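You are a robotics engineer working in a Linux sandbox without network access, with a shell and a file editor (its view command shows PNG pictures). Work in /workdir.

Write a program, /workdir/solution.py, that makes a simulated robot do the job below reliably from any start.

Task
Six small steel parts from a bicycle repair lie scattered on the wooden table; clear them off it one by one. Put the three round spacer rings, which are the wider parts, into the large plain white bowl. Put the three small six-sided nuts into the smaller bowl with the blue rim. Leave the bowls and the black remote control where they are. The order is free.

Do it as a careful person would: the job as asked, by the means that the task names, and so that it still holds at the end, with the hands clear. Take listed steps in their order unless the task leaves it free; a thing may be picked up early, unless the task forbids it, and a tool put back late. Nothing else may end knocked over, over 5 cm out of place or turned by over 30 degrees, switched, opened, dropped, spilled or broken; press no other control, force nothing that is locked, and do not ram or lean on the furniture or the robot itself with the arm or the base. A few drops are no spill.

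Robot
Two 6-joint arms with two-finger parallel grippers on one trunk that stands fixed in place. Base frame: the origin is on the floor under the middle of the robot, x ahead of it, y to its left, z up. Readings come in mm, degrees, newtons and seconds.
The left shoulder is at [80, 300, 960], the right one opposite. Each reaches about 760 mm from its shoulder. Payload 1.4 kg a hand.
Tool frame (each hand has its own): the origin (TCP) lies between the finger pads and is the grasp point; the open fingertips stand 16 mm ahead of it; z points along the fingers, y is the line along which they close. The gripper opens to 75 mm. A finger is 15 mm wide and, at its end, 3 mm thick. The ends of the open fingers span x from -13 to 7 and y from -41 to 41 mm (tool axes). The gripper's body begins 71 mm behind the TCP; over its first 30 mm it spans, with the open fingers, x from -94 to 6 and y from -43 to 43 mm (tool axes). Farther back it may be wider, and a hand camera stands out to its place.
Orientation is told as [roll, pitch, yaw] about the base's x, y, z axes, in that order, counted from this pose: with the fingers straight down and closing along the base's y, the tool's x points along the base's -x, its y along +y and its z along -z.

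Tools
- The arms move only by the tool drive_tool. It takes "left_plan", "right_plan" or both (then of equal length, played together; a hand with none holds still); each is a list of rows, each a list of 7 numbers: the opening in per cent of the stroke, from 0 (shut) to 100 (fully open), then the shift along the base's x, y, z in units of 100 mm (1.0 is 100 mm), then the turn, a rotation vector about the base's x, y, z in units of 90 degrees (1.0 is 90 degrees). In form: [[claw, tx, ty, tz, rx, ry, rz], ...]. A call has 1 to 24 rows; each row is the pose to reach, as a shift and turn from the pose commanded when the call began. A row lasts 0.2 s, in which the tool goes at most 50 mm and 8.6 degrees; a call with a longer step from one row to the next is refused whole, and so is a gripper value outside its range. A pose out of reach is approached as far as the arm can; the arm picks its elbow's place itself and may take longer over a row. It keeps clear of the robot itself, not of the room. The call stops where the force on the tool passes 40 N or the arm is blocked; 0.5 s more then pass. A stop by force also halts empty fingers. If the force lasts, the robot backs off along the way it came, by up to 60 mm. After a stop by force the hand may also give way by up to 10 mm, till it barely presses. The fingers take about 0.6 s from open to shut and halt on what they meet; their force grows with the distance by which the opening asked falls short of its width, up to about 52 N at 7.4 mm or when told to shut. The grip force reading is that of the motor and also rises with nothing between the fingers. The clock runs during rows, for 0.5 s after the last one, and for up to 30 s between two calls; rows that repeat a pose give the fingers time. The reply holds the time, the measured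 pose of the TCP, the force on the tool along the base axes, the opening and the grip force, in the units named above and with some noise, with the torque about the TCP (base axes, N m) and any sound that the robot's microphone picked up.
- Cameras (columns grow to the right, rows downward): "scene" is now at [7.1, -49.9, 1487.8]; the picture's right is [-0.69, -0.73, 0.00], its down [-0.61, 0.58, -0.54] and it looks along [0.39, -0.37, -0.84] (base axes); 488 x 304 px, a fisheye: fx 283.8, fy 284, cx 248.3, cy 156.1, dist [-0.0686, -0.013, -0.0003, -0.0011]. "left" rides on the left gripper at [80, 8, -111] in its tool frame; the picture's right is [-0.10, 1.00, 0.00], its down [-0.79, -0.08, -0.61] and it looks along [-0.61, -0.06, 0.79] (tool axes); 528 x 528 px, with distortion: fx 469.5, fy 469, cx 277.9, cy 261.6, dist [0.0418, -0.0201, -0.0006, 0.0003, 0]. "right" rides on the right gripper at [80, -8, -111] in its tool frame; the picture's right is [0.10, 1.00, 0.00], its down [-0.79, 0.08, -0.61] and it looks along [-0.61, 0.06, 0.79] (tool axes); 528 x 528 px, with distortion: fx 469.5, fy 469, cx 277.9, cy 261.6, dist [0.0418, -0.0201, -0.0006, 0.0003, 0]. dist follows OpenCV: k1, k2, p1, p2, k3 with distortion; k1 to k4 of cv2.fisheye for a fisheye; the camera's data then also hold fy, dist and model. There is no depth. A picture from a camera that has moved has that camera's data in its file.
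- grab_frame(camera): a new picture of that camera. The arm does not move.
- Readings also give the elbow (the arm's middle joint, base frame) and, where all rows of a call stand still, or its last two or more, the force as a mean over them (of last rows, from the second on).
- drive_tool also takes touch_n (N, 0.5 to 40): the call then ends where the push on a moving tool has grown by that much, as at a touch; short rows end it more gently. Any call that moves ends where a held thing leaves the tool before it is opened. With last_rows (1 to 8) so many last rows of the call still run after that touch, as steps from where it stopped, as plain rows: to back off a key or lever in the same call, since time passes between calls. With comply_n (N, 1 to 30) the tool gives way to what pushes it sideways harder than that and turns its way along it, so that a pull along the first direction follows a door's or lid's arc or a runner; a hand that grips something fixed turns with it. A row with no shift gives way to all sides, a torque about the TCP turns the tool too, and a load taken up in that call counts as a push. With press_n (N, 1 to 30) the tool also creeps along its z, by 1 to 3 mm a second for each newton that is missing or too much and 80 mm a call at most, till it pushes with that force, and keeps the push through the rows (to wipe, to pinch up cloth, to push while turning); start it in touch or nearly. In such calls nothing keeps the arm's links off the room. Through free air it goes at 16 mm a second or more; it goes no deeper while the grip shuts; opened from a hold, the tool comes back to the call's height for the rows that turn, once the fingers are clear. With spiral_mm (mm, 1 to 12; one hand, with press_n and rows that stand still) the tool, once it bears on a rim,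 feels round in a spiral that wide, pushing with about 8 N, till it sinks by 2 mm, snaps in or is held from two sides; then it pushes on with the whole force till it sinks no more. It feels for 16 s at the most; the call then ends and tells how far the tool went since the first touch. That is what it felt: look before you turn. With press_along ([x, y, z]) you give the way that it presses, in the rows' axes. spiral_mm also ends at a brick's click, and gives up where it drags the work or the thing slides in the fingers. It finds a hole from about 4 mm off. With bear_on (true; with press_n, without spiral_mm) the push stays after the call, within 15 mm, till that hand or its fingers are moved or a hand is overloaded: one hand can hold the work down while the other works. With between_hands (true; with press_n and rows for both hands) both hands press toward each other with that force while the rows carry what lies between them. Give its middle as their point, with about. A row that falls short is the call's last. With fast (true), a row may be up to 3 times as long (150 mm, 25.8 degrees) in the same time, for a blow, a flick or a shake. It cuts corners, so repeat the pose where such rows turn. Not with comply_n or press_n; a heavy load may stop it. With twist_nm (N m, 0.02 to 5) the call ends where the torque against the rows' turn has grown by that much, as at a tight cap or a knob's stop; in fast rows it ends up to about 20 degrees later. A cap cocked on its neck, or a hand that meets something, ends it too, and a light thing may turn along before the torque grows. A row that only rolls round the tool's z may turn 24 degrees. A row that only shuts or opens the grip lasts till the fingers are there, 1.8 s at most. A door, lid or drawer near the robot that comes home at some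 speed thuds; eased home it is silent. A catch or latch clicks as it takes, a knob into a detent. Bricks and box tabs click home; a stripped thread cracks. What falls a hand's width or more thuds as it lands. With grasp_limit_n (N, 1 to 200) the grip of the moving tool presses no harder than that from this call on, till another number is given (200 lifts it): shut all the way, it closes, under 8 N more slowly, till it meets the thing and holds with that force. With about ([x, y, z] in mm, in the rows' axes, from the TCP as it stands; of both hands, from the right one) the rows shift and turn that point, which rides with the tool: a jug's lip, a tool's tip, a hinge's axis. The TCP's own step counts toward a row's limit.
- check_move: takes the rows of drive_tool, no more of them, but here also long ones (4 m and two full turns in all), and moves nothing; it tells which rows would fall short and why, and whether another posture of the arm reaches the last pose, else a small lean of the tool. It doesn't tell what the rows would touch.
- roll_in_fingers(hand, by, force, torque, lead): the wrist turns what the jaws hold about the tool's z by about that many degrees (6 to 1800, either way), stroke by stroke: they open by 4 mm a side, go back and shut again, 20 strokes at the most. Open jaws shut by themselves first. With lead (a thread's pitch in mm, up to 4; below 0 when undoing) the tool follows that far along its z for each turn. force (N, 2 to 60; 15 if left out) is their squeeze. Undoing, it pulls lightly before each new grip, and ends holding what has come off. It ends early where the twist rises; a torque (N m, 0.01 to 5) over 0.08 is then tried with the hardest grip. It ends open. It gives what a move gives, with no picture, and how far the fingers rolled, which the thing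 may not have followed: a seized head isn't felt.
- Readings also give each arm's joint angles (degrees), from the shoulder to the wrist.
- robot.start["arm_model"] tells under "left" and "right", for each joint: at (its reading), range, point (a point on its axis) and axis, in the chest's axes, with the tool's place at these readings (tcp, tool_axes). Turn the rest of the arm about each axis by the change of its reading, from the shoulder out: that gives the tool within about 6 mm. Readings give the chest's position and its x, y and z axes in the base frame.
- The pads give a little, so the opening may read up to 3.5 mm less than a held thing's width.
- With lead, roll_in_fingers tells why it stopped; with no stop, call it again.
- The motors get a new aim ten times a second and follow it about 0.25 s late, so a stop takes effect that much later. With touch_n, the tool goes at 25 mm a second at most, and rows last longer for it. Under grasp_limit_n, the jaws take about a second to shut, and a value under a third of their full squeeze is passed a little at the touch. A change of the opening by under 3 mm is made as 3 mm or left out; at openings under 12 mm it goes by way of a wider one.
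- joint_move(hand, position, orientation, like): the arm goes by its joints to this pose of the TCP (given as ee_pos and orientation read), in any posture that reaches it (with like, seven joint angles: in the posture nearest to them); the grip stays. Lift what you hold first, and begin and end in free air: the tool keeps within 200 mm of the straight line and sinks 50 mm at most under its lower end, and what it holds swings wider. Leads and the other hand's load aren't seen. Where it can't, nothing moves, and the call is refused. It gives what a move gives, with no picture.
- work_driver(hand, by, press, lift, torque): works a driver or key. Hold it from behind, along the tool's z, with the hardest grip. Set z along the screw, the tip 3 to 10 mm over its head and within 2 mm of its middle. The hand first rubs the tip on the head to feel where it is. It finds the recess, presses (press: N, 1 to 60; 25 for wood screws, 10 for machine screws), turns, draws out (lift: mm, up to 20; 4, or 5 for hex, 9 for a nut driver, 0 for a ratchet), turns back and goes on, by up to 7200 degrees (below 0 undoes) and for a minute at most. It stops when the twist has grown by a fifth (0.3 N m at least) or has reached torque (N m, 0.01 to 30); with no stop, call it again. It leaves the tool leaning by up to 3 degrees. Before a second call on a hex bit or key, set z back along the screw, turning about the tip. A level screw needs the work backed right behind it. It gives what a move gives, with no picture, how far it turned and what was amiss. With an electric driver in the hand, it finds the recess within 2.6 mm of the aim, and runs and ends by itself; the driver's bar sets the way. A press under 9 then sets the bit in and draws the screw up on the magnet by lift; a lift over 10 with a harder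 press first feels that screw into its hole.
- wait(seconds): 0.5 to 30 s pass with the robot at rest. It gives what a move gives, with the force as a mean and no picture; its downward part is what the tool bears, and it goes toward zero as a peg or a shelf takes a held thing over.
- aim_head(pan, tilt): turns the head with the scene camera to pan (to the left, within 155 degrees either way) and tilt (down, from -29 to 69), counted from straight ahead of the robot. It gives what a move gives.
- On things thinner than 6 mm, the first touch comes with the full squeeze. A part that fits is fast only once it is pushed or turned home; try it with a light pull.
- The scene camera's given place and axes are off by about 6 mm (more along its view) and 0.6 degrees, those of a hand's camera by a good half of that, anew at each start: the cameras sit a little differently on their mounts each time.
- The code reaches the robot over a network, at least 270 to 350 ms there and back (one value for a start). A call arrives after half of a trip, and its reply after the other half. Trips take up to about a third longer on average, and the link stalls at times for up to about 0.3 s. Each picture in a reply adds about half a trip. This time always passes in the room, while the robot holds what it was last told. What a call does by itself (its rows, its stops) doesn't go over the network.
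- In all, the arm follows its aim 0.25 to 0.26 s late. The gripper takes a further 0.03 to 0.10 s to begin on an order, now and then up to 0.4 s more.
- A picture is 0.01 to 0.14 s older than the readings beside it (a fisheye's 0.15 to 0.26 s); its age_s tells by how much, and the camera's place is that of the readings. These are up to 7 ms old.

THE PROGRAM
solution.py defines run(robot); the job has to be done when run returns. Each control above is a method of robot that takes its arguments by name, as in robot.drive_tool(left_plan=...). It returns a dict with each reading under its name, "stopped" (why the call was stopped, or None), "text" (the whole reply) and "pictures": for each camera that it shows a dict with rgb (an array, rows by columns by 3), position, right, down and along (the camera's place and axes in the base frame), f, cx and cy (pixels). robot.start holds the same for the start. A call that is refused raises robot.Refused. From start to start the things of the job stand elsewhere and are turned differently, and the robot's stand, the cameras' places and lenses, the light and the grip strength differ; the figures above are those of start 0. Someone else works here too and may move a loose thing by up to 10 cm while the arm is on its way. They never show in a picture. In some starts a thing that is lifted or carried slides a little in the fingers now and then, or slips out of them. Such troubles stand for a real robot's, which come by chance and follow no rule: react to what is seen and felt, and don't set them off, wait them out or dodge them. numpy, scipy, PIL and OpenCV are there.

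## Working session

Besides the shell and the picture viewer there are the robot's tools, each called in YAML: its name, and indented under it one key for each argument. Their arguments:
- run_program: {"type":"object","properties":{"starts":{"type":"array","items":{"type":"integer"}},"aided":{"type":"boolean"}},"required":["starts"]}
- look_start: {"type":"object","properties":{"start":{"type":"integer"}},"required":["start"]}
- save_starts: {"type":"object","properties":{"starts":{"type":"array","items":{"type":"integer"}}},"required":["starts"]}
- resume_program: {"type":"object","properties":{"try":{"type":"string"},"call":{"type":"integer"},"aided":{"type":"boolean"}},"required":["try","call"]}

Start 0 reads:
clock: 0.0
left_ee_pos: [307.3, 299.6, 1022.7]
left_orientation: [0.3, -0.4, -0.6]
left_ft_force: [0.4, -0.4, 0.3]
left_ft_torque: [-0.01, 0.0, -0.01]
left_width: 74.9
left_grip_force: 0.0
left_joint angles: [0.3, 4.5, 0.0, 90.1, 85.0, 90.3, -0.2]
left_elbow: [101.0, 300.0, 1223.1]
right_ee_pos: [303.9, -250.7, 1023.2]
right_orientation: [0.3, 0.0, -0.1]
right_ft_force: [0.0, -0.5, 0.3]
right_ft_torque: [0.01, 0.02, 0.01]
right_width: 74.9
right_grip_force: 0.0
right_joint angles: [9.5, 5.0, 0.0, 89.5, 85.4, 89.7, 9.6]
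right_elbow: [102.0, -293.1, 1223.1]
chest position: [0.0, -0.1, 959.9]
chest axes: [[1.0, -0.0004, 0.0], [0.0004, 1.0, 0.0], [0.0, 0.0, 1.0]]
head pan, tilt: [-43.3, 57.3]
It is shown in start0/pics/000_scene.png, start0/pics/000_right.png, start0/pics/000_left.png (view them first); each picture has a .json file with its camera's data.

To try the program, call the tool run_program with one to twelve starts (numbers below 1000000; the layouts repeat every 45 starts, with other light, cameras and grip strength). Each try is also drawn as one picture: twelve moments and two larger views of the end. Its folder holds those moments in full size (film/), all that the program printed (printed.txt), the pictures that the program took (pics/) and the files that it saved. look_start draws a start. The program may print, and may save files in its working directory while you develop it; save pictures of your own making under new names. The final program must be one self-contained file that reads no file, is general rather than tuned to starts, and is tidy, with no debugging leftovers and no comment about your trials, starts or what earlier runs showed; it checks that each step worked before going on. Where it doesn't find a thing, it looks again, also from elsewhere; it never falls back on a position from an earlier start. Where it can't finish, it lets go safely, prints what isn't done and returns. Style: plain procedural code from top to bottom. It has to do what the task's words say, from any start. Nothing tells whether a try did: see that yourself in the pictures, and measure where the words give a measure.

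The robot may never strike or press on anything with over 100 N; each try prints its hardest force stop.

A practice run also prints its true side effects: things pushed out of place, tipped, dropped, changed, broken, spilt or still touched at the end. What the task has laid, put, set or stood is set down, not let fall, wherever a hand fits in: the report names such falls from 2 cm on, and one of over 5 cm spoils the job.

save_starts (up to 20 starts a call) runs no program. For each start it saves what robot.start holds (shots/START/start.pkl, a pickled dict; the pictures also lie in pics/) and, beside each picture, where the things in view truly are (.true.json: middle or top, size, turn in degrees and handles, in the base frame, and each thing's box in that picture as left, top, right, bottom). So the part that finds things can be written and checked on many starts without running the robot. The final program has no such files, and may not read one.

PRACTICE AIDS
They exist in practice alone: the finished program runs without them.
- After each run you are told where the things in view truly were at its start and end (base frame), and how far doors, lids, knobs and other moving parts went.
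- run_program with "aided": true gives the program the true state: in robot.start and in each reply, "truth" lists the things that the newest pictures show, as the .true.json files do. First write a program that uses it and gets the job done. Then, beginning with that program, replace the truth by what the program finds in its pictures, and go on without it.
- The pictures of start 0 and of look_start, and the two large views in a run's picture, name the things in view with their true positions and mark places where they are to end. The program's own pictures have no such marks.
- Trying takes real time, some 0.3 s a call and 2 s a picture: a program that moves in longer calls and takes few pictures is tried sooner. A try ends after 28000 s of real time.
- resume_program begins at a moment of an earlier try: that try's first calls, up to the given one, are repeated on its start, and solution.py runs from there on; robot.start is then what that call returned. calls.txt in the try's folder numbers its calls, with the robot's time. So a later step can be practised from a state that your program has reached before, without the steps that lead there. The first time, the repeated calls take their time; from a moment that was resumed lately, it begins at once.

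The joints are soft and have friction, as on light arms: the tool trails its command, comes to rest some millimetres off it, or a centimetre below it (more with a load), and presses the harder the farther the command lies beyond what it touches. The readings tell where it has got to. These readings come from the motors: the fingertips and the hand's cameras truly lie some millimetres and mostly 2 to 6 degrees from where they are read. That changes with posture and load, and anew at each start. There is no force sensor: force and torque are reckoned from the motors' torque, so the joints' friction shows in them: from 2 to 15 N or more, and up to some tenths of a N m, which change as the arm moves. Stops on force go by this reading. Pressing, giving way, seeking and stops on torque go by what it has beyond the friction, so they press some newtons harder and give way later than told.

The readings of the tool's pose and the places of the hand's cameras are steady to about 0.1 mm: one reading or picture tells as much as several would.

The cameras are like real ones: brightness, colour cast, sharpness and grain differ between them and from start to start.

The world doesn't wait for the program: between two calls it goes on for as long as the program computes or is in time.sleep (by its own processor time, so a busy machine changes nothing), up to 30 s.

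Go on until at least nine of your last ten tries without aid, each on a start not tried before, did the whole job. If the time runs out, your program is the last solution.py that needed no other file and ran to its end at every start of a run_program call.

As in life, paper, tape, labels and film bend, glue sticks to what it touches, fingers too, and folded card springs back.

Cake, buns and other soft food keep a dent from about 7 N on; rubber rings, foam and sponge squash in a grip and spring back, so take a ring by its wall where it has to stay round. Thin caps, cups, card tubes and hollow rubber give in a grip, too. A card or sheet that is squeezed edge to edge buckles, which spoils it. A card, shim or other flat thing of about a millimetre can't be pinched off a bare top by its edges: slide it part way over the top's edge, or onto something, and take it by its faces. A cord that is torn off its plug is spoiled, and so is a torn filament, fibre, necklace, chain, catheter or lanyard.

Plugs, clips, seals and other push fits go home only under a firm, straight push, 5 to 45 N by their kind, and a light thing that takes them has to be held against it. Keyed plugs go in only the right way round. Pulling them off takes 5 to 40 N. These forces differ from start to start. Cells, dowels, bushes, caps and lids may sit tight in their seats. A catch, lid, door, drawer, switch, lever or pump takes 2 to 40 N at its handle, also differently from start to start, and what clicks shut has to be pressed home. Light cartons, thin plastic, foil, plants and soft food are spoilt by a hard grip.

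```bash
cd /workdir; ls -laR . | head -50; for f in start0/pics/*.json; do echo $f; cat $f; echo; done; nproc; free -g; python3 -c "import cv2, numpy, scipy; print(cv2.__version__, numpy.__version__, scipy.__version__)"; pip list 2>/dev/null
```

```text
.:
total 16
drwxr-xr-x  4 agent agent 4096 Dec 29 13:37 .
drwxr-xr-x 22 root  root  4096 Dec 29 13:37 ..
drwxr-xr-x  2 agent agent 4096 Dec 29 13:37 pics
drwxr-xr-x  3 agent agent 4096 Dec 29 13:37 start0

./pics:
total 8
drwxr-xr-x 2 agent agent 4096 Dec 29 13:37 .
drwxr-xr-x 4 agent agent 4096 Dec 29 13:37 ..

./start0:
total 12
drwxr-xr-x 3 agent agent 4096 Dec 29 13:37 .
drwxr-xr-x 4 agent agent 4096 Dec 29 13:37 ..
drwxr-xr-x 2 agent agent 4096 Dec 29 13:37 pics

./start0/pics:
total 956
drwxr-xr-x 2 agent agent   4096 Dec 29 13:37 .
drwxr-xr-x 3 agent agent   4096 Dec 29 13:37 ..
-rw-r--r-- 1 agent agent    275 Jan  1  1970 000_left.json
-rw-r--r-- 1 agent agent 347061 Jan  1  1970 000_left.png
-rw-r--r-- 1 agent agent    276 Jan  1  1970 000_right.json
-rw-r--r-- 1 agent agent 357649 Jan  1  1970 000_right.png
-rw-r--r-- 1 agent agent    273 Jan  1  1970 000_scene.json
-rw-r--r-- 1 agent agent 248880 Jan  1  1970 000_scene.png
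start0/pics/000_left.json
{"position": [226.3, 307.9, 1132.7], "right": [0.1062, 0.9943, 0.0064], "down": [0.782, -0.0874, 0.6171], "along": [0.6142, -0.0606, -0.7869], "f": 469.5, "cx": 277.9, "cy": 261.6, "fy": 469.0, "dist": [0.0418, -0.0201, -0.0006, 0.0003, 0], "model": "radial", "age_s": 0.042}
start0/pics/000_right.json
{"position": [223.8, -259.8, 1134.1], "right": [-0.0959, 0.9953, 0.0056], "down": [0.7873, 0.0723, 0.6124], "along": [0.6092, 0.0632, -0.7906], "f": 469.5, "cx": 277.9, "cy": 261.6, "fy": 469.0, "dist": [0.0418, -0.0201, -0.0006, 0.0003, 0], "model": "radial", "age_s": 0.046}
start0/pics/000_scene.json
{"position": [7.1, -49.9, 1487.8], "right": [-0.6856, -0.7279, 0.0], "down": [-0.6125, 0.5769, -0.5404], "along": [0.3934, -0.3705, -0.8414], "f": 283.8, "cx": 248.3, "cy": 156.1, "fy": 284.0, "dist": [-0.0686, -0.013, -0.0003, -0.0011], "model": "fisheye", "age_s": 0.233}
2
               total        used        free      shared  buff/cache   available
Mem:               3           0           3           0           0           3
Swap:              0           0           0
4.12.0 2.3.5 1.16.1
```

View /workdir/start0/pics/000_scene.png

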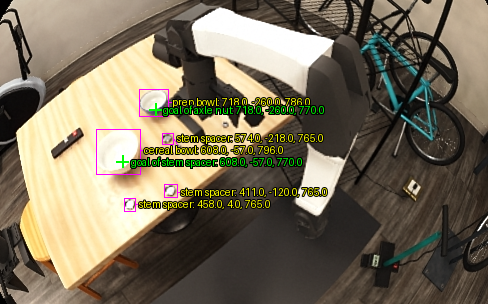

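View /workdir/start0/pics/000_right.png

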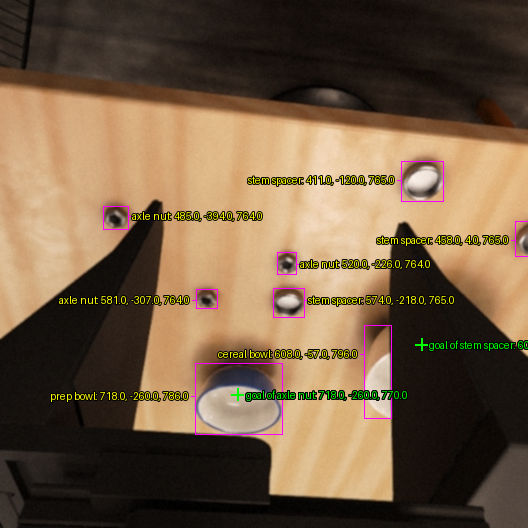

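View /workdir/start0/pics/000_left.png

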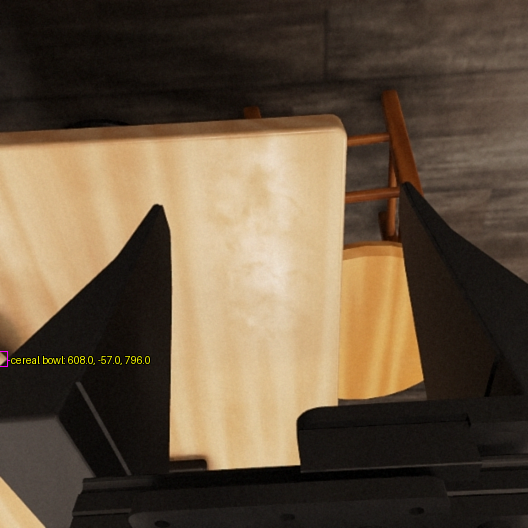

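save_starts:
  starts: [0,1,2,3,4,5,6,7,8,9,10,11,12,13,14,15,16,17,18,19]

```text
shots/0: start.pkl, pics/000_scene.true.json, pics/000_right.true.json, pics/000_left.true.json
shots/1: start.pkl, pics/000_scene.true.json, pics/000_right.true.json, pics/000_left.true.json
shots/2: start.pkl, pics/000_scene.true.json, pics/000_right.true.json, pics/000_left.true.json
shots/3: start.pkl, pics/000_scene.true.json, pics/000_right.true.json, pics/000_left.true.json
shots/4: start.pkl, pics/000_scene.true.json, pics/000_right.true.json, pics/000_left.true.json
shots/5: start.pkl, pics/000_scene.true.json, pics/000_right.true.json, pics/000_left.true.json
shots/6: start.pkl, pics/000_scene.true.json, pics/000_right.true.json, pics/000_left.true.json
shots/7: start.pkl, pics/000_scene.true.json, pics/000_right.true.json, pics/000_left.true.json
shots/8: start.pkl, pics/000_scene.true.json, pics/000_right.true.json, pics/000_left.true.json
shots/9: start.pkl, pics/000_scene.true.json, pics/000_right.true.json, pics/000_left.true.json
shots/10: start.pkl, pics/000_scene.true.json, pics/000_right.true.json, pics/000_left.true.json
shots/11: start.pkl, pics/000_scene.true.json, pics/000_right.true.json, pics/000_left.true.json
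shots/12: start.pkl, pics/000_scene.true.json, pics/000_right.true.json, pics/000_left.true.json
shots/13: start.pkl, pics/000_scene.true.json, pics/000_right.true.json, pics/000_left.true.json
shots/14: start.pkl, pics/000_scene.true.json, pics/000_right.true.json, pics/000_left.true.json
shots/15: start.pkl, pics/000_scene.true.json, pics/000_right.true.json, pics/000_left.true.json
shots/16: start.pkl, pics/000_scene.true.json, pics/000_right.true.json, pics/000_left.true.json
shots/17: start.pkl, pics/000_scene.true.json, pics/000_right.true.json, pics/000_left.true.json
shots/18: start.pkl, pics/000_scene.true.json, pics/000_right.true.json, pics/000_left.true.json
shots/19: start.pkl, pics/000_scene.true.json, pics/000_right.true.json, pics/000_left.true.json
```

```bash
cd /workdir; ls -R shots/0; cat shots/0/pics/*.true.json; python3 -c "
import pickle,pprint
d=pickle.load(open('shots/0/start.pkl','rb'))
for k,v in d.items():
    if k=='pictures':
        for c,p in v.items():
            print(c,{a:(b if a!='rgb' else b.shape) for a,b in p.items()})
    else:
        print(k, ':', pprint.pformat(v,width=200))
"; python3 -V; python3 -c "import torch" ; python3 -c "import sklearn"; python3 -c "import numba"; which gcc g++ cc; python3 -c "import matplotlib"; python3 -c "import mujoco"
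```

```text
shots/0:
pics
start.pkl

shots/0/pics:
000_left.json
000_left.png
000_left.true.json
000_right.json
000_right.png
000_right.true.json
000_scene.json
000_scene.png
000_scene.true.json
{"time_s": 0.0, "things": [{"name": "stem spacer", "centre": [458.0, 4.0, 765.0], "size": [34.0, 29.0, 10.0], "yaw": 144.0, "tilt": 0, "foot_top_z": [760.0, 770.0]}, {"name": "cereal bowl", "centre": [608.0, -57.0, 796.0], "size": [150.0, 146.0, 71.0], "yaw": -115.0, "tilt": 0, "foot_top_z": [760.0, 831.0], "box": [-1, 351, 7, 366]}, {"name": "stem spacer", "centre": [411.0, -120.0, 765.0], "size": [34.0, 29.0, 10.0], "yaw": 38.0, "tilt": 0, "foot_top_z": [760.0, 770.0]}, {"name": "stem spacer", "centre": [574.0, -218.0, 765.0], "size": [34.0, 29.0, 10.0], "yaw": -35.0, "tilt": 0, "foot_top_z": [760.0, 770.0]}, {"name": "axle nut", "centre": [520.0, -226.0, 764.0], "size": [22.0, 19.0, 8.0], "yaw": -85.0, "tilt": 0, "foot_top_z": [760.0, 768.0]}, {"name": "prep bowl", "centre": [718.0, -260.0, 786.0], "size": [104.0, 101.0, 51.0], "yaw": 22.0, "tilt": 0, "foot_top_z": [760.0, 811.0]}, {"name": "axle nut", "centre": [581.0, -307.0, 764.0], "size": [22.0, 19.0, 8.0], "yaw": -122.0, "tilt": 0, "foot_top_z": [760.0, 768.0]}, {"name": "axle nut", "centre": [485.0, -394.0, 764.0], "size": [22.0, 19.0, 8.0], "yaw": 137.0, "tilt": 0, "foot_top_z": [760.0, 768.0]}]}{"time_s": 0.0, "things": [{"name": "stem spacer", "centre": [458.0, 4.0, 765.0], "size": [34.0, 29.0, 10.0], "yaw": 144.0, "tilt": 0, "foot_top_z": [760.0, 770.0], "box": [515, 221, 557, 256]}, {"name": "cereal bowl", "centre": [608.0, -57.0, 796.0], "size": [150.0, 146.0, 71.0], "yaw": -115.0, "tilt": 0, "foot_top_z": [760.0, 831.0], "box": [364, 325, 391, 418]}, {"name": "stem spacer", "centre": [411.0, -120.0, 765.0], "size":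 [34.0, 29.0, 10.0], "yaw": 38.0, "tilt": 0, "foot_top_z": [760.0, 770.0], "box": [401, 161, 443, 201]}, {"name": "stem spacer", "centre": [574.0, -218.0, 765.0], "size": [34.0, 29.0, 10.0], "yaw": -35.0, "tilt": 0, "foot_top_z": [760.0, 770.0], "box": [273, 288, 304, 317]}, {"name": "axle nut", "centre": [520.0, -226.0, 764.0], "size": [22.0, 19.0, 8.0], "yaw": -85.0, "tilt": 0, "foot_top_z": [760.0, 768.0], "box": [277, 252, 296, 274]}, {"name": "prep bowl", "centre": [718.0, -260.0, 786.0], "size": [104.0, 101.0, 51.0], "yaw": 22.0, "tilt": 0, "foot_top_z": [760.0, 811.0], "box": [195, 363, 282, 434]}, {"name": "axle nut", "centre": [581.0, -307.0, 764.0], "size": [22.0, 19.0, 8.0], "yaw": -122.0, "tilt": 0, "foot_top_z": [760.0, 768.0], "box": [196, 289, 217, 308]}, {"name": "axle nut", "centre": [485.0, -394.0, 764.0], "size": [22.0, 19.0, 8.0], "yaw": 137.0, "tilt": 0, "foot_top_z": [760.0, 768.0], "box": [103, 206, 128, 229]}]}{"time_s": 0.0, "things": [{"name": "stem spacer", "centre": [458.0, 4.0, 765.0], "size": [34.0, 29.0, 10.0], "yaw": 144.0, "tilt": 0, "foot_top_z": [760.0, 770.0], "box": [124, 198, 135, 211]}, {"name": "cereal bowl", "centre": [608.0, -57.0, 796.0], "size": [150.0, 146.0, 71.0], "yaw": -115.0, "tilt": 0, "foot_top_z": [760.0, 831.0], "box": [96, 129, 140, 174]}, {"name": "stem spacer", "centre": [411.0, -120.0, 765.0], "size": [34.0, 29.0, 10.0], "yaw": 38.0, "tilt": 0, "foot_top_z": [760.0, 770.0], "box": [164, 184, 177, 197]}, {"name": "stem spacer", "centre": [574.0, -218.0, 765.0], "size": [34.0, 29.0, 10.0], "yaw": -35.0, "tilt": 0, "foot_top_z": [760.0, 770.0], "box": [162, 133, 173, 144]}, {"name": "axle nut", "centre": [520.0, -226.0, 764.0], "size": [22.0, 19.0, 8.0], "yaw": -85.0, "tilt": 0, "foot_top_z": [760.0, 768.0]}, {"name":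 "prep bowl", "centre": [718.0, -260.0, 786.0], "size": [104.0, 101.0, 51.0], "yaw": 22.0, "tilt": 0, "foot_top_z": [760.0, 811.0], "box": [139, 89, 168, 116]}, {"name": "axle nut", "centre": [581.0, -307.0, 764.0], "size": [22.0, 19.0, 8.0], "yaw": -122.0, "tilt": 0, "foot_top_z": [760.0, 768.0]}, {"name": "axle nut", "centre": [485.0, -394.0, 764.0], "size": [22.0, 19.0, 8.0], "yaw": 137.0, "tilt": 0, "foot_top_z": [760.0, 768.0]}]}stopped : None
text : ('clock: 0.0\n'
 'left_ee_pos: [307.3, 299.6, 1022.7]\n'
 'left_orientation: [0.3, -0.4, -0.6]\n'
 'left_ft_force: [0.4, -0.4, 0.3]\n'
 'left_ft_torque: [-0.01, 0.0, -0.01]\n'
 'left_width: 74.9\n'
 'left_grip_force: 0.0\n'
 'left_joint angles: [0.3, 4.5, 0.0, 90.1, 85.0, 90.3, -0.2]\n'
 'left_elbow: [101.0, 300.0, 1223.1]\n'
 'right_ee_pos: [303.9, -250.7, 1023.2]\n'
 'right_orientation: [0.3, 0.0, -0.1]\n'
 'right_ft_force: [0.0, -0.5, 0.3]\n'
 'right_ft_torque: [0.01, 0.02, 0.01]\n'
 'right_width: 74.9\n'
 'right_grip_force: 0.0\n'
 'right_joint angles: [9.5, 5.0, 0.0, 89.5, 85.4, 89.7, 9.6]\n'
 'right_elbow: [102.0, -293.1, 1223.1]\n'
 'chest position: [0.0, -0.1, 959.9]\n'
 'chest axes: [[1.0, -0.0004, 0.0], [0.0004, 1.0, 0.0], [0.0, 0.0, 1.0]]\n'
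 'head pan, tilt: [-43.3, 57.3]')
clock : 0.0
left_ee_pos : [307.3, 299.6, 1022.7]
left_orientation : [0.3, -0.4, -0.6]
left_ft_force : [0.4, -0.4, 0.3]
left_ft_torque : [-0.01, 0.0, -0.01]
left_width : 74.9
left_grip_force : 0.0
left_joint angles : [0.3, 4.5, 0.0, 90.1, 85.0, 90.3, -0.2]
left_elbow : [101.0, 300.0, 1223.1]
right_ee_pos : [303.9, -250.7, 1023.2]
right_orientation : [0.3, 0.0, -0.1]
right_ft_force : [0.0, -0.5, 0.3]
right_ft_torque : [0.01, 0.02, 0.01]
right_width : 74.9
right_grip_force : 0.0
right_joint angles : [9.5, 5.0, 0.0, 89.5, 85.4, 89.7, 9.6]
right_elbow : [102.0, -293.1, 1223.1]
chest position : [0.0, -0.1, 959.9]
chest axes : [[1.0, -0.0004, 0.0], [0.0004, 1.0, 0.0], [0.0, 0.0, 1.0]]
head pan, tilt : [-43.3, 57.3]
scene {'position': array([   7.1,  -49.9, 1487.8]), 'right': array([-0.6856, -0.7279,  0.    ]), 'down': array([-0.6125,  0.5769, -0.5404]), 'along': array([ 0.3934, -0.3705, -0.8414]), 'f': 283.8, 'cx': 248.3, 'cy': 156.1, 'fy': 284.0, 'dist': array([-0.0686, -0.013 , -0.0003, -0.0011]), 'model': 'fisheye', 'age_s': 0.233, 'rgb': (304, 488, 3)}
right {'position': array([ 223.8, -259.8, 1134.1]), 'right': array([-0.0959,  0.9953,  0.0056]), 'down': array([0.7873, 0.0723, 0.6124]), 'along': array([ 0.6092,  0.0632, -0.7906]), 'f': 469.5, 'cx': 277.9, 'cy': 261.6, 'fy': 469.0, 'dist': array([ 0.0418, -0.0201, -0.0006,  0.0003,  0.    ]), 'model': 'radial', 'age_s': 0.046, 'rgb': (528, 528, 3)}
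left {'position': array([ 226.3,  307.9, 1132.7]), 'right': array([0.1062, 0.9943, 0.0064]), 'down': array([ 0.782 , -0.0874,  0.6171]), 'along': array([ 0.6142, -0.0606, -0.7869]), 'f': 469.5, 'cx': 277.9, 'cy': 261.6, 'fy': 469.0, 'dist': array([ 0.0418, -0.0201, -0.0006,  0.0003,  0.    ]), 'model': 'radial', 'age_s': 0.042, 'rgb': (528, 528, 3)}
arm_model : {'left': {'at': [0.33, 4.47, 0.0, 90.12, 85.01, 90.33, -0.22],
          'axis': [[0.0, 0.0, -1.0], [0.0058, 1.0, 0.0], [0.0, 0.0, 0.0], [0.0058, 1.0, 0.0], [0.0058, 1.0, 0.0], [1.0, -0.0058, 0.0069], [-0.007, -0.0056, 1.0]],
          'point': [[60.0, 300.0, -40.9], [80.0, 299.9, 0.0], [80.0, 299.9, 0.0], [100.6, 299.7, 263.2], [349.6, 298.3, 303.4], [389.6, 298.1, 229.7], [350.4, 298.5, 194.1]],
          'range': [[-148.0, 173.0], [-88.0, 118.0], [0.0, 0.0], [2.0, 175.0], [-88.0, 88.0], [2.0, 178.0], [-118.0, 118.0]],
          'slides': [False, False, False, False, False, False, False],
          'tcp': [307.3, 299.7, 62.8],
          'tool_axes': [[-0.9999, 0.0096, -0.0069], [0.0096, 0.9999, 0.0057], [0.007, 0.0056, -1.0]]},
 'right': {'at': [9.52, 5.02, 0.0, 89.49, 85.43, 89.67, 9.63],
           'axis': [[0.0, 0.0, 1.0], [-0.1654, 0.9862, 0.0], [0.0, 0.0, 0.0], [-0.1654, 0.9862, 0.0], [-0.1654, 0.9862, 0.0], [-0.9862, -0.1654, -0.001], [0.0, 0.0059, -1.0]],
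           'point': [[60.0, -300.0, -40.9], [79.7, -296.7, 0.0], [79.7, -296.7, 0.0], [102.5, -292.8, 263.0], [348.0, -251.7, 303.5], [387.1, -245.2, 229.6], [348.1, -251.5, 194.2]],
           'range': [[-148.0, 173.0], [-88.0, 118.0], [0.0, 0.0], [2.0, 175.0], [-88.0, 88.0], [2.0, 178.0], [-118.0, 118.0]],
           'slides': [False, False, False, False, False, False, False],
           'tcp': [304.1, -250.6, 63.2],
           'tool_axes': [[-1.0, 0.0019, 0.0], [0.0019, 1.0, 0.0059], [0.0, 0.0059, -1.0]]}}
Python 3.13.15Traceback (most recent call last):
  File "<string>", line 1, in <module>
    import torch
ModuleNotFoundError: No module named 'torch'
Traceback (most recent call last):
  File "<string>", line 1, in <module>
    import sklearn
ModuleNotFoundError: No module named 'sklearn'
Traceback (most recent call last):
  File "<string>", line 1, in <module>
    import numba
ModuleNotFoundError: No module named 'numba'
which: no gcc in (/usr/local/sbin:/usr/local/bin:/usr/sbin:/usr/bin:/sbin:/bin)
which: no g++ in (/usr/local/sbin:/usr/local/bin:/usr/sbin:/usr/bin:/sbin:/bin)
which: no cc in (/usr/local/sbin:/usr/local/bin:/usr/sbin:/usr/bin:/sbin:/bin)
Traceback (most recent call last):
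  File "<string>", line 1, in <module>
    import matplotlib
ModuleNotFoundError: No module named 'matplotlib'
```

save_starts:
  starts: [20,21,22,23,24,25,26,27,28,29,30,31,32,33,34,35,36,37,38,39]

```text
shots/20: start.pkl, pics/000_scene.true.json, pics/000_right.true.json, pics/000_left.true.json
shots/21: start.pkl, pics/000_scene.true.json, pics/000_right.true.json, pics/000_left.true.json
shots/22: start.pkl, pics/000_scene.true.json, pics/000_right.true.json, pics/000_left.true.json
shots/23: start.pkl, pics/000_scene.true.json, pics/000_right.true.json, pics/000_left.true.json
shots/24: start.pkl, pics/000_scene.true.json, pics/000_right.true.json, pics/000_left.true.json
shots/25: start.pkl, pics/000_scene.true.json, pics/000_right.true.json, pics/000_left.true.json
shots/26: start.pkl, pics/000_scene.true.json, pics/000_right.true.json, pics/000_left.true.json
shots/27: start.pkl, pics/000_scene.true.json, pics/000_right.true.json, pics/000_left.true.json
shots/28: start.pkl, pics/000_scene.true.json, pics/000_right.true.json, pics/000_left.true.json
shots/29: start.pkl, pics/000_scene.true.json, pics/000_right.true.json, pics/000_left.true.json
shots/30: start.pkl, pics/000_scene.true.json, pics/000_right.true.json, pics/000_left.true.json
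shots/31: start.pkl, pics/000_scene.true.json, pics/000_right.true.json, pics/000_left.true.json
shots/32: start.pkl, pics/000_scene.true.json, pics/000_right.true.json, pics/000_left.true.json
shots/33: start.pkl, pics/000_scene.true.json, pics/000_right.true.json, pics/000_left.true.json
shots/34: start.pkl, pics/000_scene.true.json, pics/000_right.true.json, pics/000_left.true.json
shots/35: start.pkl, pics/000_scene.true.json, pics/000_right.true.json, pics/000_left.true.json
shots/36: start.pkl, pics/000_scene.true.json, pics/000_right.true.json, pics/000_left.true.json
shots/37: start.pkl, pics/000_scene.true.json, pics/000_right.true.json, pics/000_left.true.json
shots/38: start.pkl, pics/000_scene.true.json, pics/000_right.true.json, pics/000_left.true.json
shots/39: start.pkl, pics/000_scene.true.json, pics/000_right.true.json, pics/000_left.true.json
```

save_starts:
  starts: [40,41,42,43,44,45,46,47,90,91]

```text
shots/40: start.pkl, pics/000_scene.true.json, pics/000_right.true.json, pics/000_left.true.json
shots/41: start.pkl, pics/000_scene.true.json, pics/000_right.true.json, pics/000_left.true.json
shots/42: start.pkl, pics/000_scene.true.json, pics/000_right.true.json, pics/000_left.true.json
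shots/43: start.pkl, pics/000_scene.true.json, pics/000_right.true.json, pics/000_left.true.json
shots/44: start.pkl, pics/000_scene.true.json, pics/000_right.true.json, pics/000_left.true.json
shots/45: start.pkl, pics/000_scene.true.json, pics/000_right.true.json, pics/000_left.true.json
shots/46: start.pkl, pics/000_scene.true.json, pics/000_right.true.json, pics/000_left.true.json
shots/47: start.pkl, pics/000_scene.true.json, pics/000_right.true.json, pics/000_left.true.json
shots/90: start.pkl, pics/000_scene.true.json, pics/000_right.true.json, pics/000_left.true.json
shots/91: start.pkl, pics/000_scene.true.json, pics/000_right.true.json, pics/000_left.true.json
```

```bash
cd /workdir; mkdir -p dev view; cat > dev/layouts.py <<'E'
import json,pickle,glob,numpy as np
for s in list(range(48))+[90,91]:
    th={}
    for c in ('scene','right','left'):
        for t in json.load(open(f'shots/{s}/pics/000_{c}.true.json'))['things']:
            th[(t['name'],tuple(t['centre']))]=t
    d=pickle.load(open(f'shots/{s}/start.pkl','rb'))
    out=[]
    for n in ('cereal bowl','prep bowl','stem spacer','axle nut'):
        out.append(n[:4]+' '+' '.join('(%d,%d)'%t['centre'][:2].__class__(t['centre'][:2])[0:2].__class__(t['centre'][:2]) if 0 else '(%d,%d)'%tuple(t['centre'][:2]) for (m,_),t in th.items() if m==n))
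    others=[(t['name'],t['centre']) for t in th.values() if t['name'] not in ('cereal bowl','prep bowl','stem spacer','axle nut')]
    sizes={(t['name'][:4],tuple(t['size']),t['foot_top_z'][0]) for t in th.values()}
    print(s,' | '.join(out),others,d['head pan, tilt'])
    if s<6 or s>44: print('    ',sorted(sizes), d['left_ee_pos'],d['right_ee_pos'])
E
python3 dev/layouts.py
python3 - <<'E'
import cv2,numpy as np
for k in range(3):
    ims=[cv2.imread(f'/workdir/shots/{s}/pics/000_scene.png') for s in range(k*16,k*16+16)]
    cv2.imwrite(f'/workdir/view/sc{k}.png',np.vstack([np.hstack(ims[i*4:i*4+4]) for i in range(4)]))
E
```

```text
0 cere (608,-57) | prep (718,-260) | stem (458,4) (411,-120) (574,-218) | axle (520,-226) (581,-307) (485,-394) [] [-43.3, 57.3]
     [('axle', (22.0, 19.0, 8.0), 760.0), ('cere', (150.0, 146.0, 71.0), 760.0), ('prep', (104.0, 101.0, 51.0), 760.0), ('stem', (34.0, 29.0, 10.0), 760.0)] [307.3, 299.6, 1022.7] [303.9, -250.7, 1023.2]
1 cere (673,3) | prep (570,-233) | stem (498,211) (510,-80) (429,-181) | axle (485,-142) (539,-328) [] [-23.6, 42.7]
     [('axle', (22.0, 19.0, 8.0), 760.0), ('cere', (150.0, 146.0, 71.0), 760.0), ('prep', (104.0, 101.0, 51.0), 760.0), ('stem', (34.0, 29.0, 10.0), 760.0)] [295.0, 414.9, 1019.5] [298.2, -257.6, 1023.3]
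2 cere (582,203) | prep (583,19) | stem (470,382) (365,322) (388,139) | axle (553,-78) (445,-1) (541,-187) [] [32.3, 55.5]
     [('axle', (22.0, 19.0, 8.0), 760.0), ('cere', (150.0, 146.0, 71.0), 760.0), ('prep', (104.0, 101.0, 51.0), 760.0), ('stem', (34.0, 29.0, 10.0), 760.0)] [312.8, 242.7, 1023.6] [265.2, -57.2, 1022.5]
3 cere (695,36) | prep (809,-145) | stem (565,102) (495,-48) (509,-105) | axle (695,-360) (632,-203) (504,-292) [] [-0.2, 36.0]
     [('axle', (22.0, 19.0, 8.0), 760.0), ('cere', (150.0, 146.0, 71.0), 760.0), ('prep', (104.0, 101.0, 51.0), 760.0), ('stem', (34.0, 29.0, 10.0), 760.0)] [307.9, 300.0, 1023.5] [304.0, -251.4, 1023.4]
4 cere (601,224) | prep (609,38) | stem (445,349) (441,224) (450,135) | axle (659,-85) (473,-38) (608,-103) [] [33.7, 67.2]
     [('axle', (22.0, 19.0, 8.0), 760.0), ('cere', (150.0, 146.0, 71.0), 760.0), ('prep', (104.0, 101.0, 51.0), 760.0), ('stem', (34.0, 29.0, 10.0), 760.0)] [318.5, 230.2, 1023.2] [261.3, -80.6, 1023.6]
5 cere (705,-43) | prep (673,-273) | stem (652,143) (555,-114) (476,-65) | axle (558,-372) (494,-282) (535,-266) [] [-33.3, 68.8]
     [('axle', (22.0, 19.0, 8.0), 760.0), ('cere', (150.0, 146.0, 71.0), 760.0), ('prep', (104.0, 101.0, 51.0), 760.0), ('stem', (34.0, 29.0, 10.0), 760.0)] [305.3, 298.4, 1021.3] [288.5, -267.9, 1022.9]
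6 cere (498,-36) | prep (515,-201) | stem (558,172) (343,77) (308,-76) | axle (321,-155) (370,-158) (429,-302) [] [-35.6, 68.8]
7 cere (653,-77) | prep (614,-237) | stem (580,170) (483,-107) (506,-166) | axle (651,-346) (459,-158) [] [9.6, 68.8]
8 cere (442,-66) | prep (386,-249) | stem (350,254) (260,33) (248,-108) | axle (499,-232) (329,-138) (240,-361) [] [14.6, 68.8]
9 cere (673,107) | prep (708,-61) | stem (438,197) (540,46) (408,-95) | axle (651,-243) (525,-33) (495,-362) [] [-14.3, 46.2]
10 cere (692,43) | prep (649,-161) | stem (712,241) (491,77) (502,-5) | axle (475,-335) [] [1.8, 37.2]
11 cere (707,-30) | prep (745,-246) | stem (610,177) (479,-113) (470,-180) | axle (540,-96) (480,-383) [] [-15.9, 48.4]
12 cere (732,40) | prep (774,-203) | stem (581,130) (458,27) (479,-130) | axle (591,-295) (562,-169) (479,-234) [] [-4.0, 49.7]
13 cere (691,162) | prep (649,-53) | stem (553,300) (514,162) (545,89) | axle (502,-130) (431,-63) (542,-276) [] [17.1, 37.2]
14 cere (612,26) | prep (479,-203) | stem (474,114) (294,90) (311,-103) | axle (362,-162) (383,-128) (435,-333) [] [-5.4, 52.3]
15 cere (741,-11) | prep (673,-236) | stem (574,57) (470,46) (553,-158) | axle (652,-363) (483,-302) (607,-354) [] [16.0, 50.2]
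16 cere (677,40) | prep (708,-194) | stem (617,162) (487,56) (467,-12) | axle (633,-296) (463,-223) [] [3.0, 57.9]
17 cere (565,-25) | prep (479,-197) | stem (404,172) (450,90) (369,-72) | axle (563,-291) (385,-207) (433,-282) [] [-8.4, 46.6]
18 cere (710,217) | prep (768,11) | stem (600,357) (498,221) (486,127) | axle (643,-53) (498,63) (543,-130) [] [1.3, 50.7]
19 cere (542,125) | prep (772,-75) | stem (573,269) (488,238) (544,-52) | axle (548,-246) (495,-114) (608,-280) [] [2.9, 59.6]
20 cere (616,-66) | prep (549,-244) | stem (574,78) (415,41) (417,-238) | axle (597,-348) (452,-335) [] [-40.7, 49.3]
21 cere (633,35) | prep (568,-159) | stem (420,191) (485,91) (347,-53) | axle (381,-190) (425,-181) (512,-282) [] [8.6, 68.8]
22 cere (614,231) | prep (616,4) | stem (560,428) (467,195) (400,107) | axle  [] [18.8, 68.8]
23 cere (675,101) | prep (568,-87) | stem (432,251) (461,107) (499,31) | axle (451,-162) (397,-165) [] [10.7, 35.6]
24 cere (653,78) | prep (660,-123) | stem (612,227) (421,20) (446,-73) | axle (594,-218) (406,-203) [] [-13.7, 63.4]
25 cere (765,69) | prep  | stem (678,195) (629,119) (590,-22) | axle (763,-321) (635,-244) [] [-8.2, 37.0]
26 cere (615,147) | prep (703,-60) | stem (485,370) (492,227) (414,-47) | axle (567,-189) (545,-13) (487,-162) [] [16.3, 40.7]
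27 cere (506,-18) | prep (510,-208) | stem (294,187) (343,31) (379,-101) | axle (388,-230) (295,-135) (264,-278) [] [-14.9, 45.1]
28 cere (675,125) | prep (678,-90) | stem (640,278) (423,153) (403,31) | axle (460,-135) (440,-21) (416,-90) [] [7.1, 58.2]
29 cere (546,120) | prep (536,-131) | stem (486,326) (417,108) (423,26) | axle (320,-215) (355,-61) (351,-296) [] [29.9, 68.8]
30 cere (602,-82) | prep (642,-322) | stem (430,-41) (465,-215) (410,-331) | axle (428,-274) (437,-411) [] [-28.3, 41.4]
31 cere (685,184) | prep (726,-87) | stem (502,215) (525,8) (424,38) | axle (421,-160) (447,-104) [] [17.7, 40.2]
32 cere (719,128) | prep (641,-70) | stem (666,246) (452,224) (554,10) | axle (683,-159) (552,-116) [] [4.4, 54.7]
33 cere (704,259) | prep (645,-47) | stem (478,271) (479,104) (499,29) | axle (627,-175) (533,-20) (455,-21) [] [-7.7, 38.1]
34 cere (699,65) | prep (680,-161) | stem (622,229) (440,-4) (534,79) | axle (647,-267) (504,-62) (527,-273) [] [18.0, 47.9]
35 cere (607,202) | prep (646,-17) | stem (537,361) (445,212) (455,95) | axle (610,-152) [] [26.5, 39.0]
36 cere (548,59) | prep (464,-190) | stem (304,287) (355,159) (351,-41) | axle (434,-304) (267,-218) (315,-328) [] [-23.9, 68.8]
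37 cere (552,134) | prep (517,-119) | stem (459,317) (407,168) (410,53) | axle (537,-208) (292,-215) (291,-265) [] [-0.5, 43.8]
38 cere (601,-124) | prep (706,-373) | stem (556,93) (430,-44) (538,-265) | axle (552,-532) (484,-371) (420,-400) [] [-30.9, 49.0]
39 cere (580,26) | prep (578,-162) | stem (349,210) (414,136) (457,-165) | axle (491,-259) (440,-13) (531,-304) [] [-30.0, 63.9]
40 cere (480,-26) | prep (438,-212) | stem (517,136) (290,195) (339,-177) | axle (527,-179) (344,-227) (264,-261) [] [-2.5, 68.8]
41 cere (514,6) | prep (532,-166) | stem (339,121) (317,13) (340,-137) | axle (414,-193) (428,-266) [] [-28.6, 46.7]
42 cere (545,116) | prep (585,-54) | stem (457,347) (393,177) (428,91) | axle (448,-78) (384,-100) (471,0) [] [36.3, 64.3]
43 cere (619,36) | prep (525,-175) | stem (471,242) (328,-11) (403,-83) | axle (439,-248) (308,-143) (337,-265) [] [30.2, 68.8]
44 cere (661,330) | prep (624,95) | stem (516,498) (352,382) (373,158) | axle (452,-160) [] [23.2, 68.8]
45 cere (608,-57) | prep (718,-260) | stem (458,4) (411,-120) (574,-218) | axle (520,-226) (581,-307) [] [12.9, 57.6]
     [('axle', (22.0, 19.0, 8.0), 760.0), ('cere', (150.0, 146.0, 71.0), 760.0), ('prep', (104.0, 101.0, 51.0), 760.0), ('stem', (34.0, 29.0, 10.0), 760.0)] [306.3, 297.7, 1023.0] [284.1, -273.2, 1023.0]
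46 cere (673,3) | prep (570,-233) | stem (498,211) (510,-80) (429,-181) | axle (485,-142) (539,-328) [] [-9.9, 67.9]
     [('axle', (22.0, 19.0, 8.0), 760.0), ('cere', (150.0, 146.0, 71.0), 760.0), ('prep', (104.0, 101.0, 51.0), 760.0), ('stem', (34.0, 29.0, 10.0), 760.0)] [294.7, 415.0, 1019.8] [297.8, -257.8, 1023.1]
47 cere (582,203) | prep (583,19) | stem (470,382) (365,322) (388,139) | axle (553,-78) (445,-1) (541,-187) [] [14.6, 68.8]
     [('axle', (22.0, 19.0, 8.0), 760.0), ('cere', (150.0, 146.0, 71.0), 760.0), ('prep', (104.0, 101.0, 51.0), 760.0), ('stem', (34.0, 29.0, 10.0), 760.0)] [226.3, 498.8, 1022.0] [263.4, -66.5, 1023.9]
90 cere (608,-57) | prep (718,-260) | stem (458,4) (411,-120) (574,-218) | axle (520,-226) (581,-307) (485,-394) [] [-6.3, 60.6]
     [('axle', (22.0, 19.0, 8.0), 760.0), ('cere', (150.0, 146.0, 71.0), 760.0), ('prep', (104.0, 101.0, 51.0), 760.0), ('stem', (34.0, 29.0, 10.0), 760.0)] [306.8, 299.8, 1023.0] [304.2, -305.9, 1023.2]
91 cere (673,3) | prep (570,-233) | stem (498,211) (510,-80) (429,-181) | axle (485,-142) (539,-328) [] [-11.0, 57.4]
     [('axle', (22.0, 19.0, 8.0), 760.0), ('cere', (150.0, 146.0, 71.0), 760.0), ('prep', (104.0, 101.0, 51.0), 760.0), ('stem', (34.0, 29.0, 10.0), 760.0)] [305.9, 297.7, 1023.9] [306.1, -248.1, 1023.2]
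```

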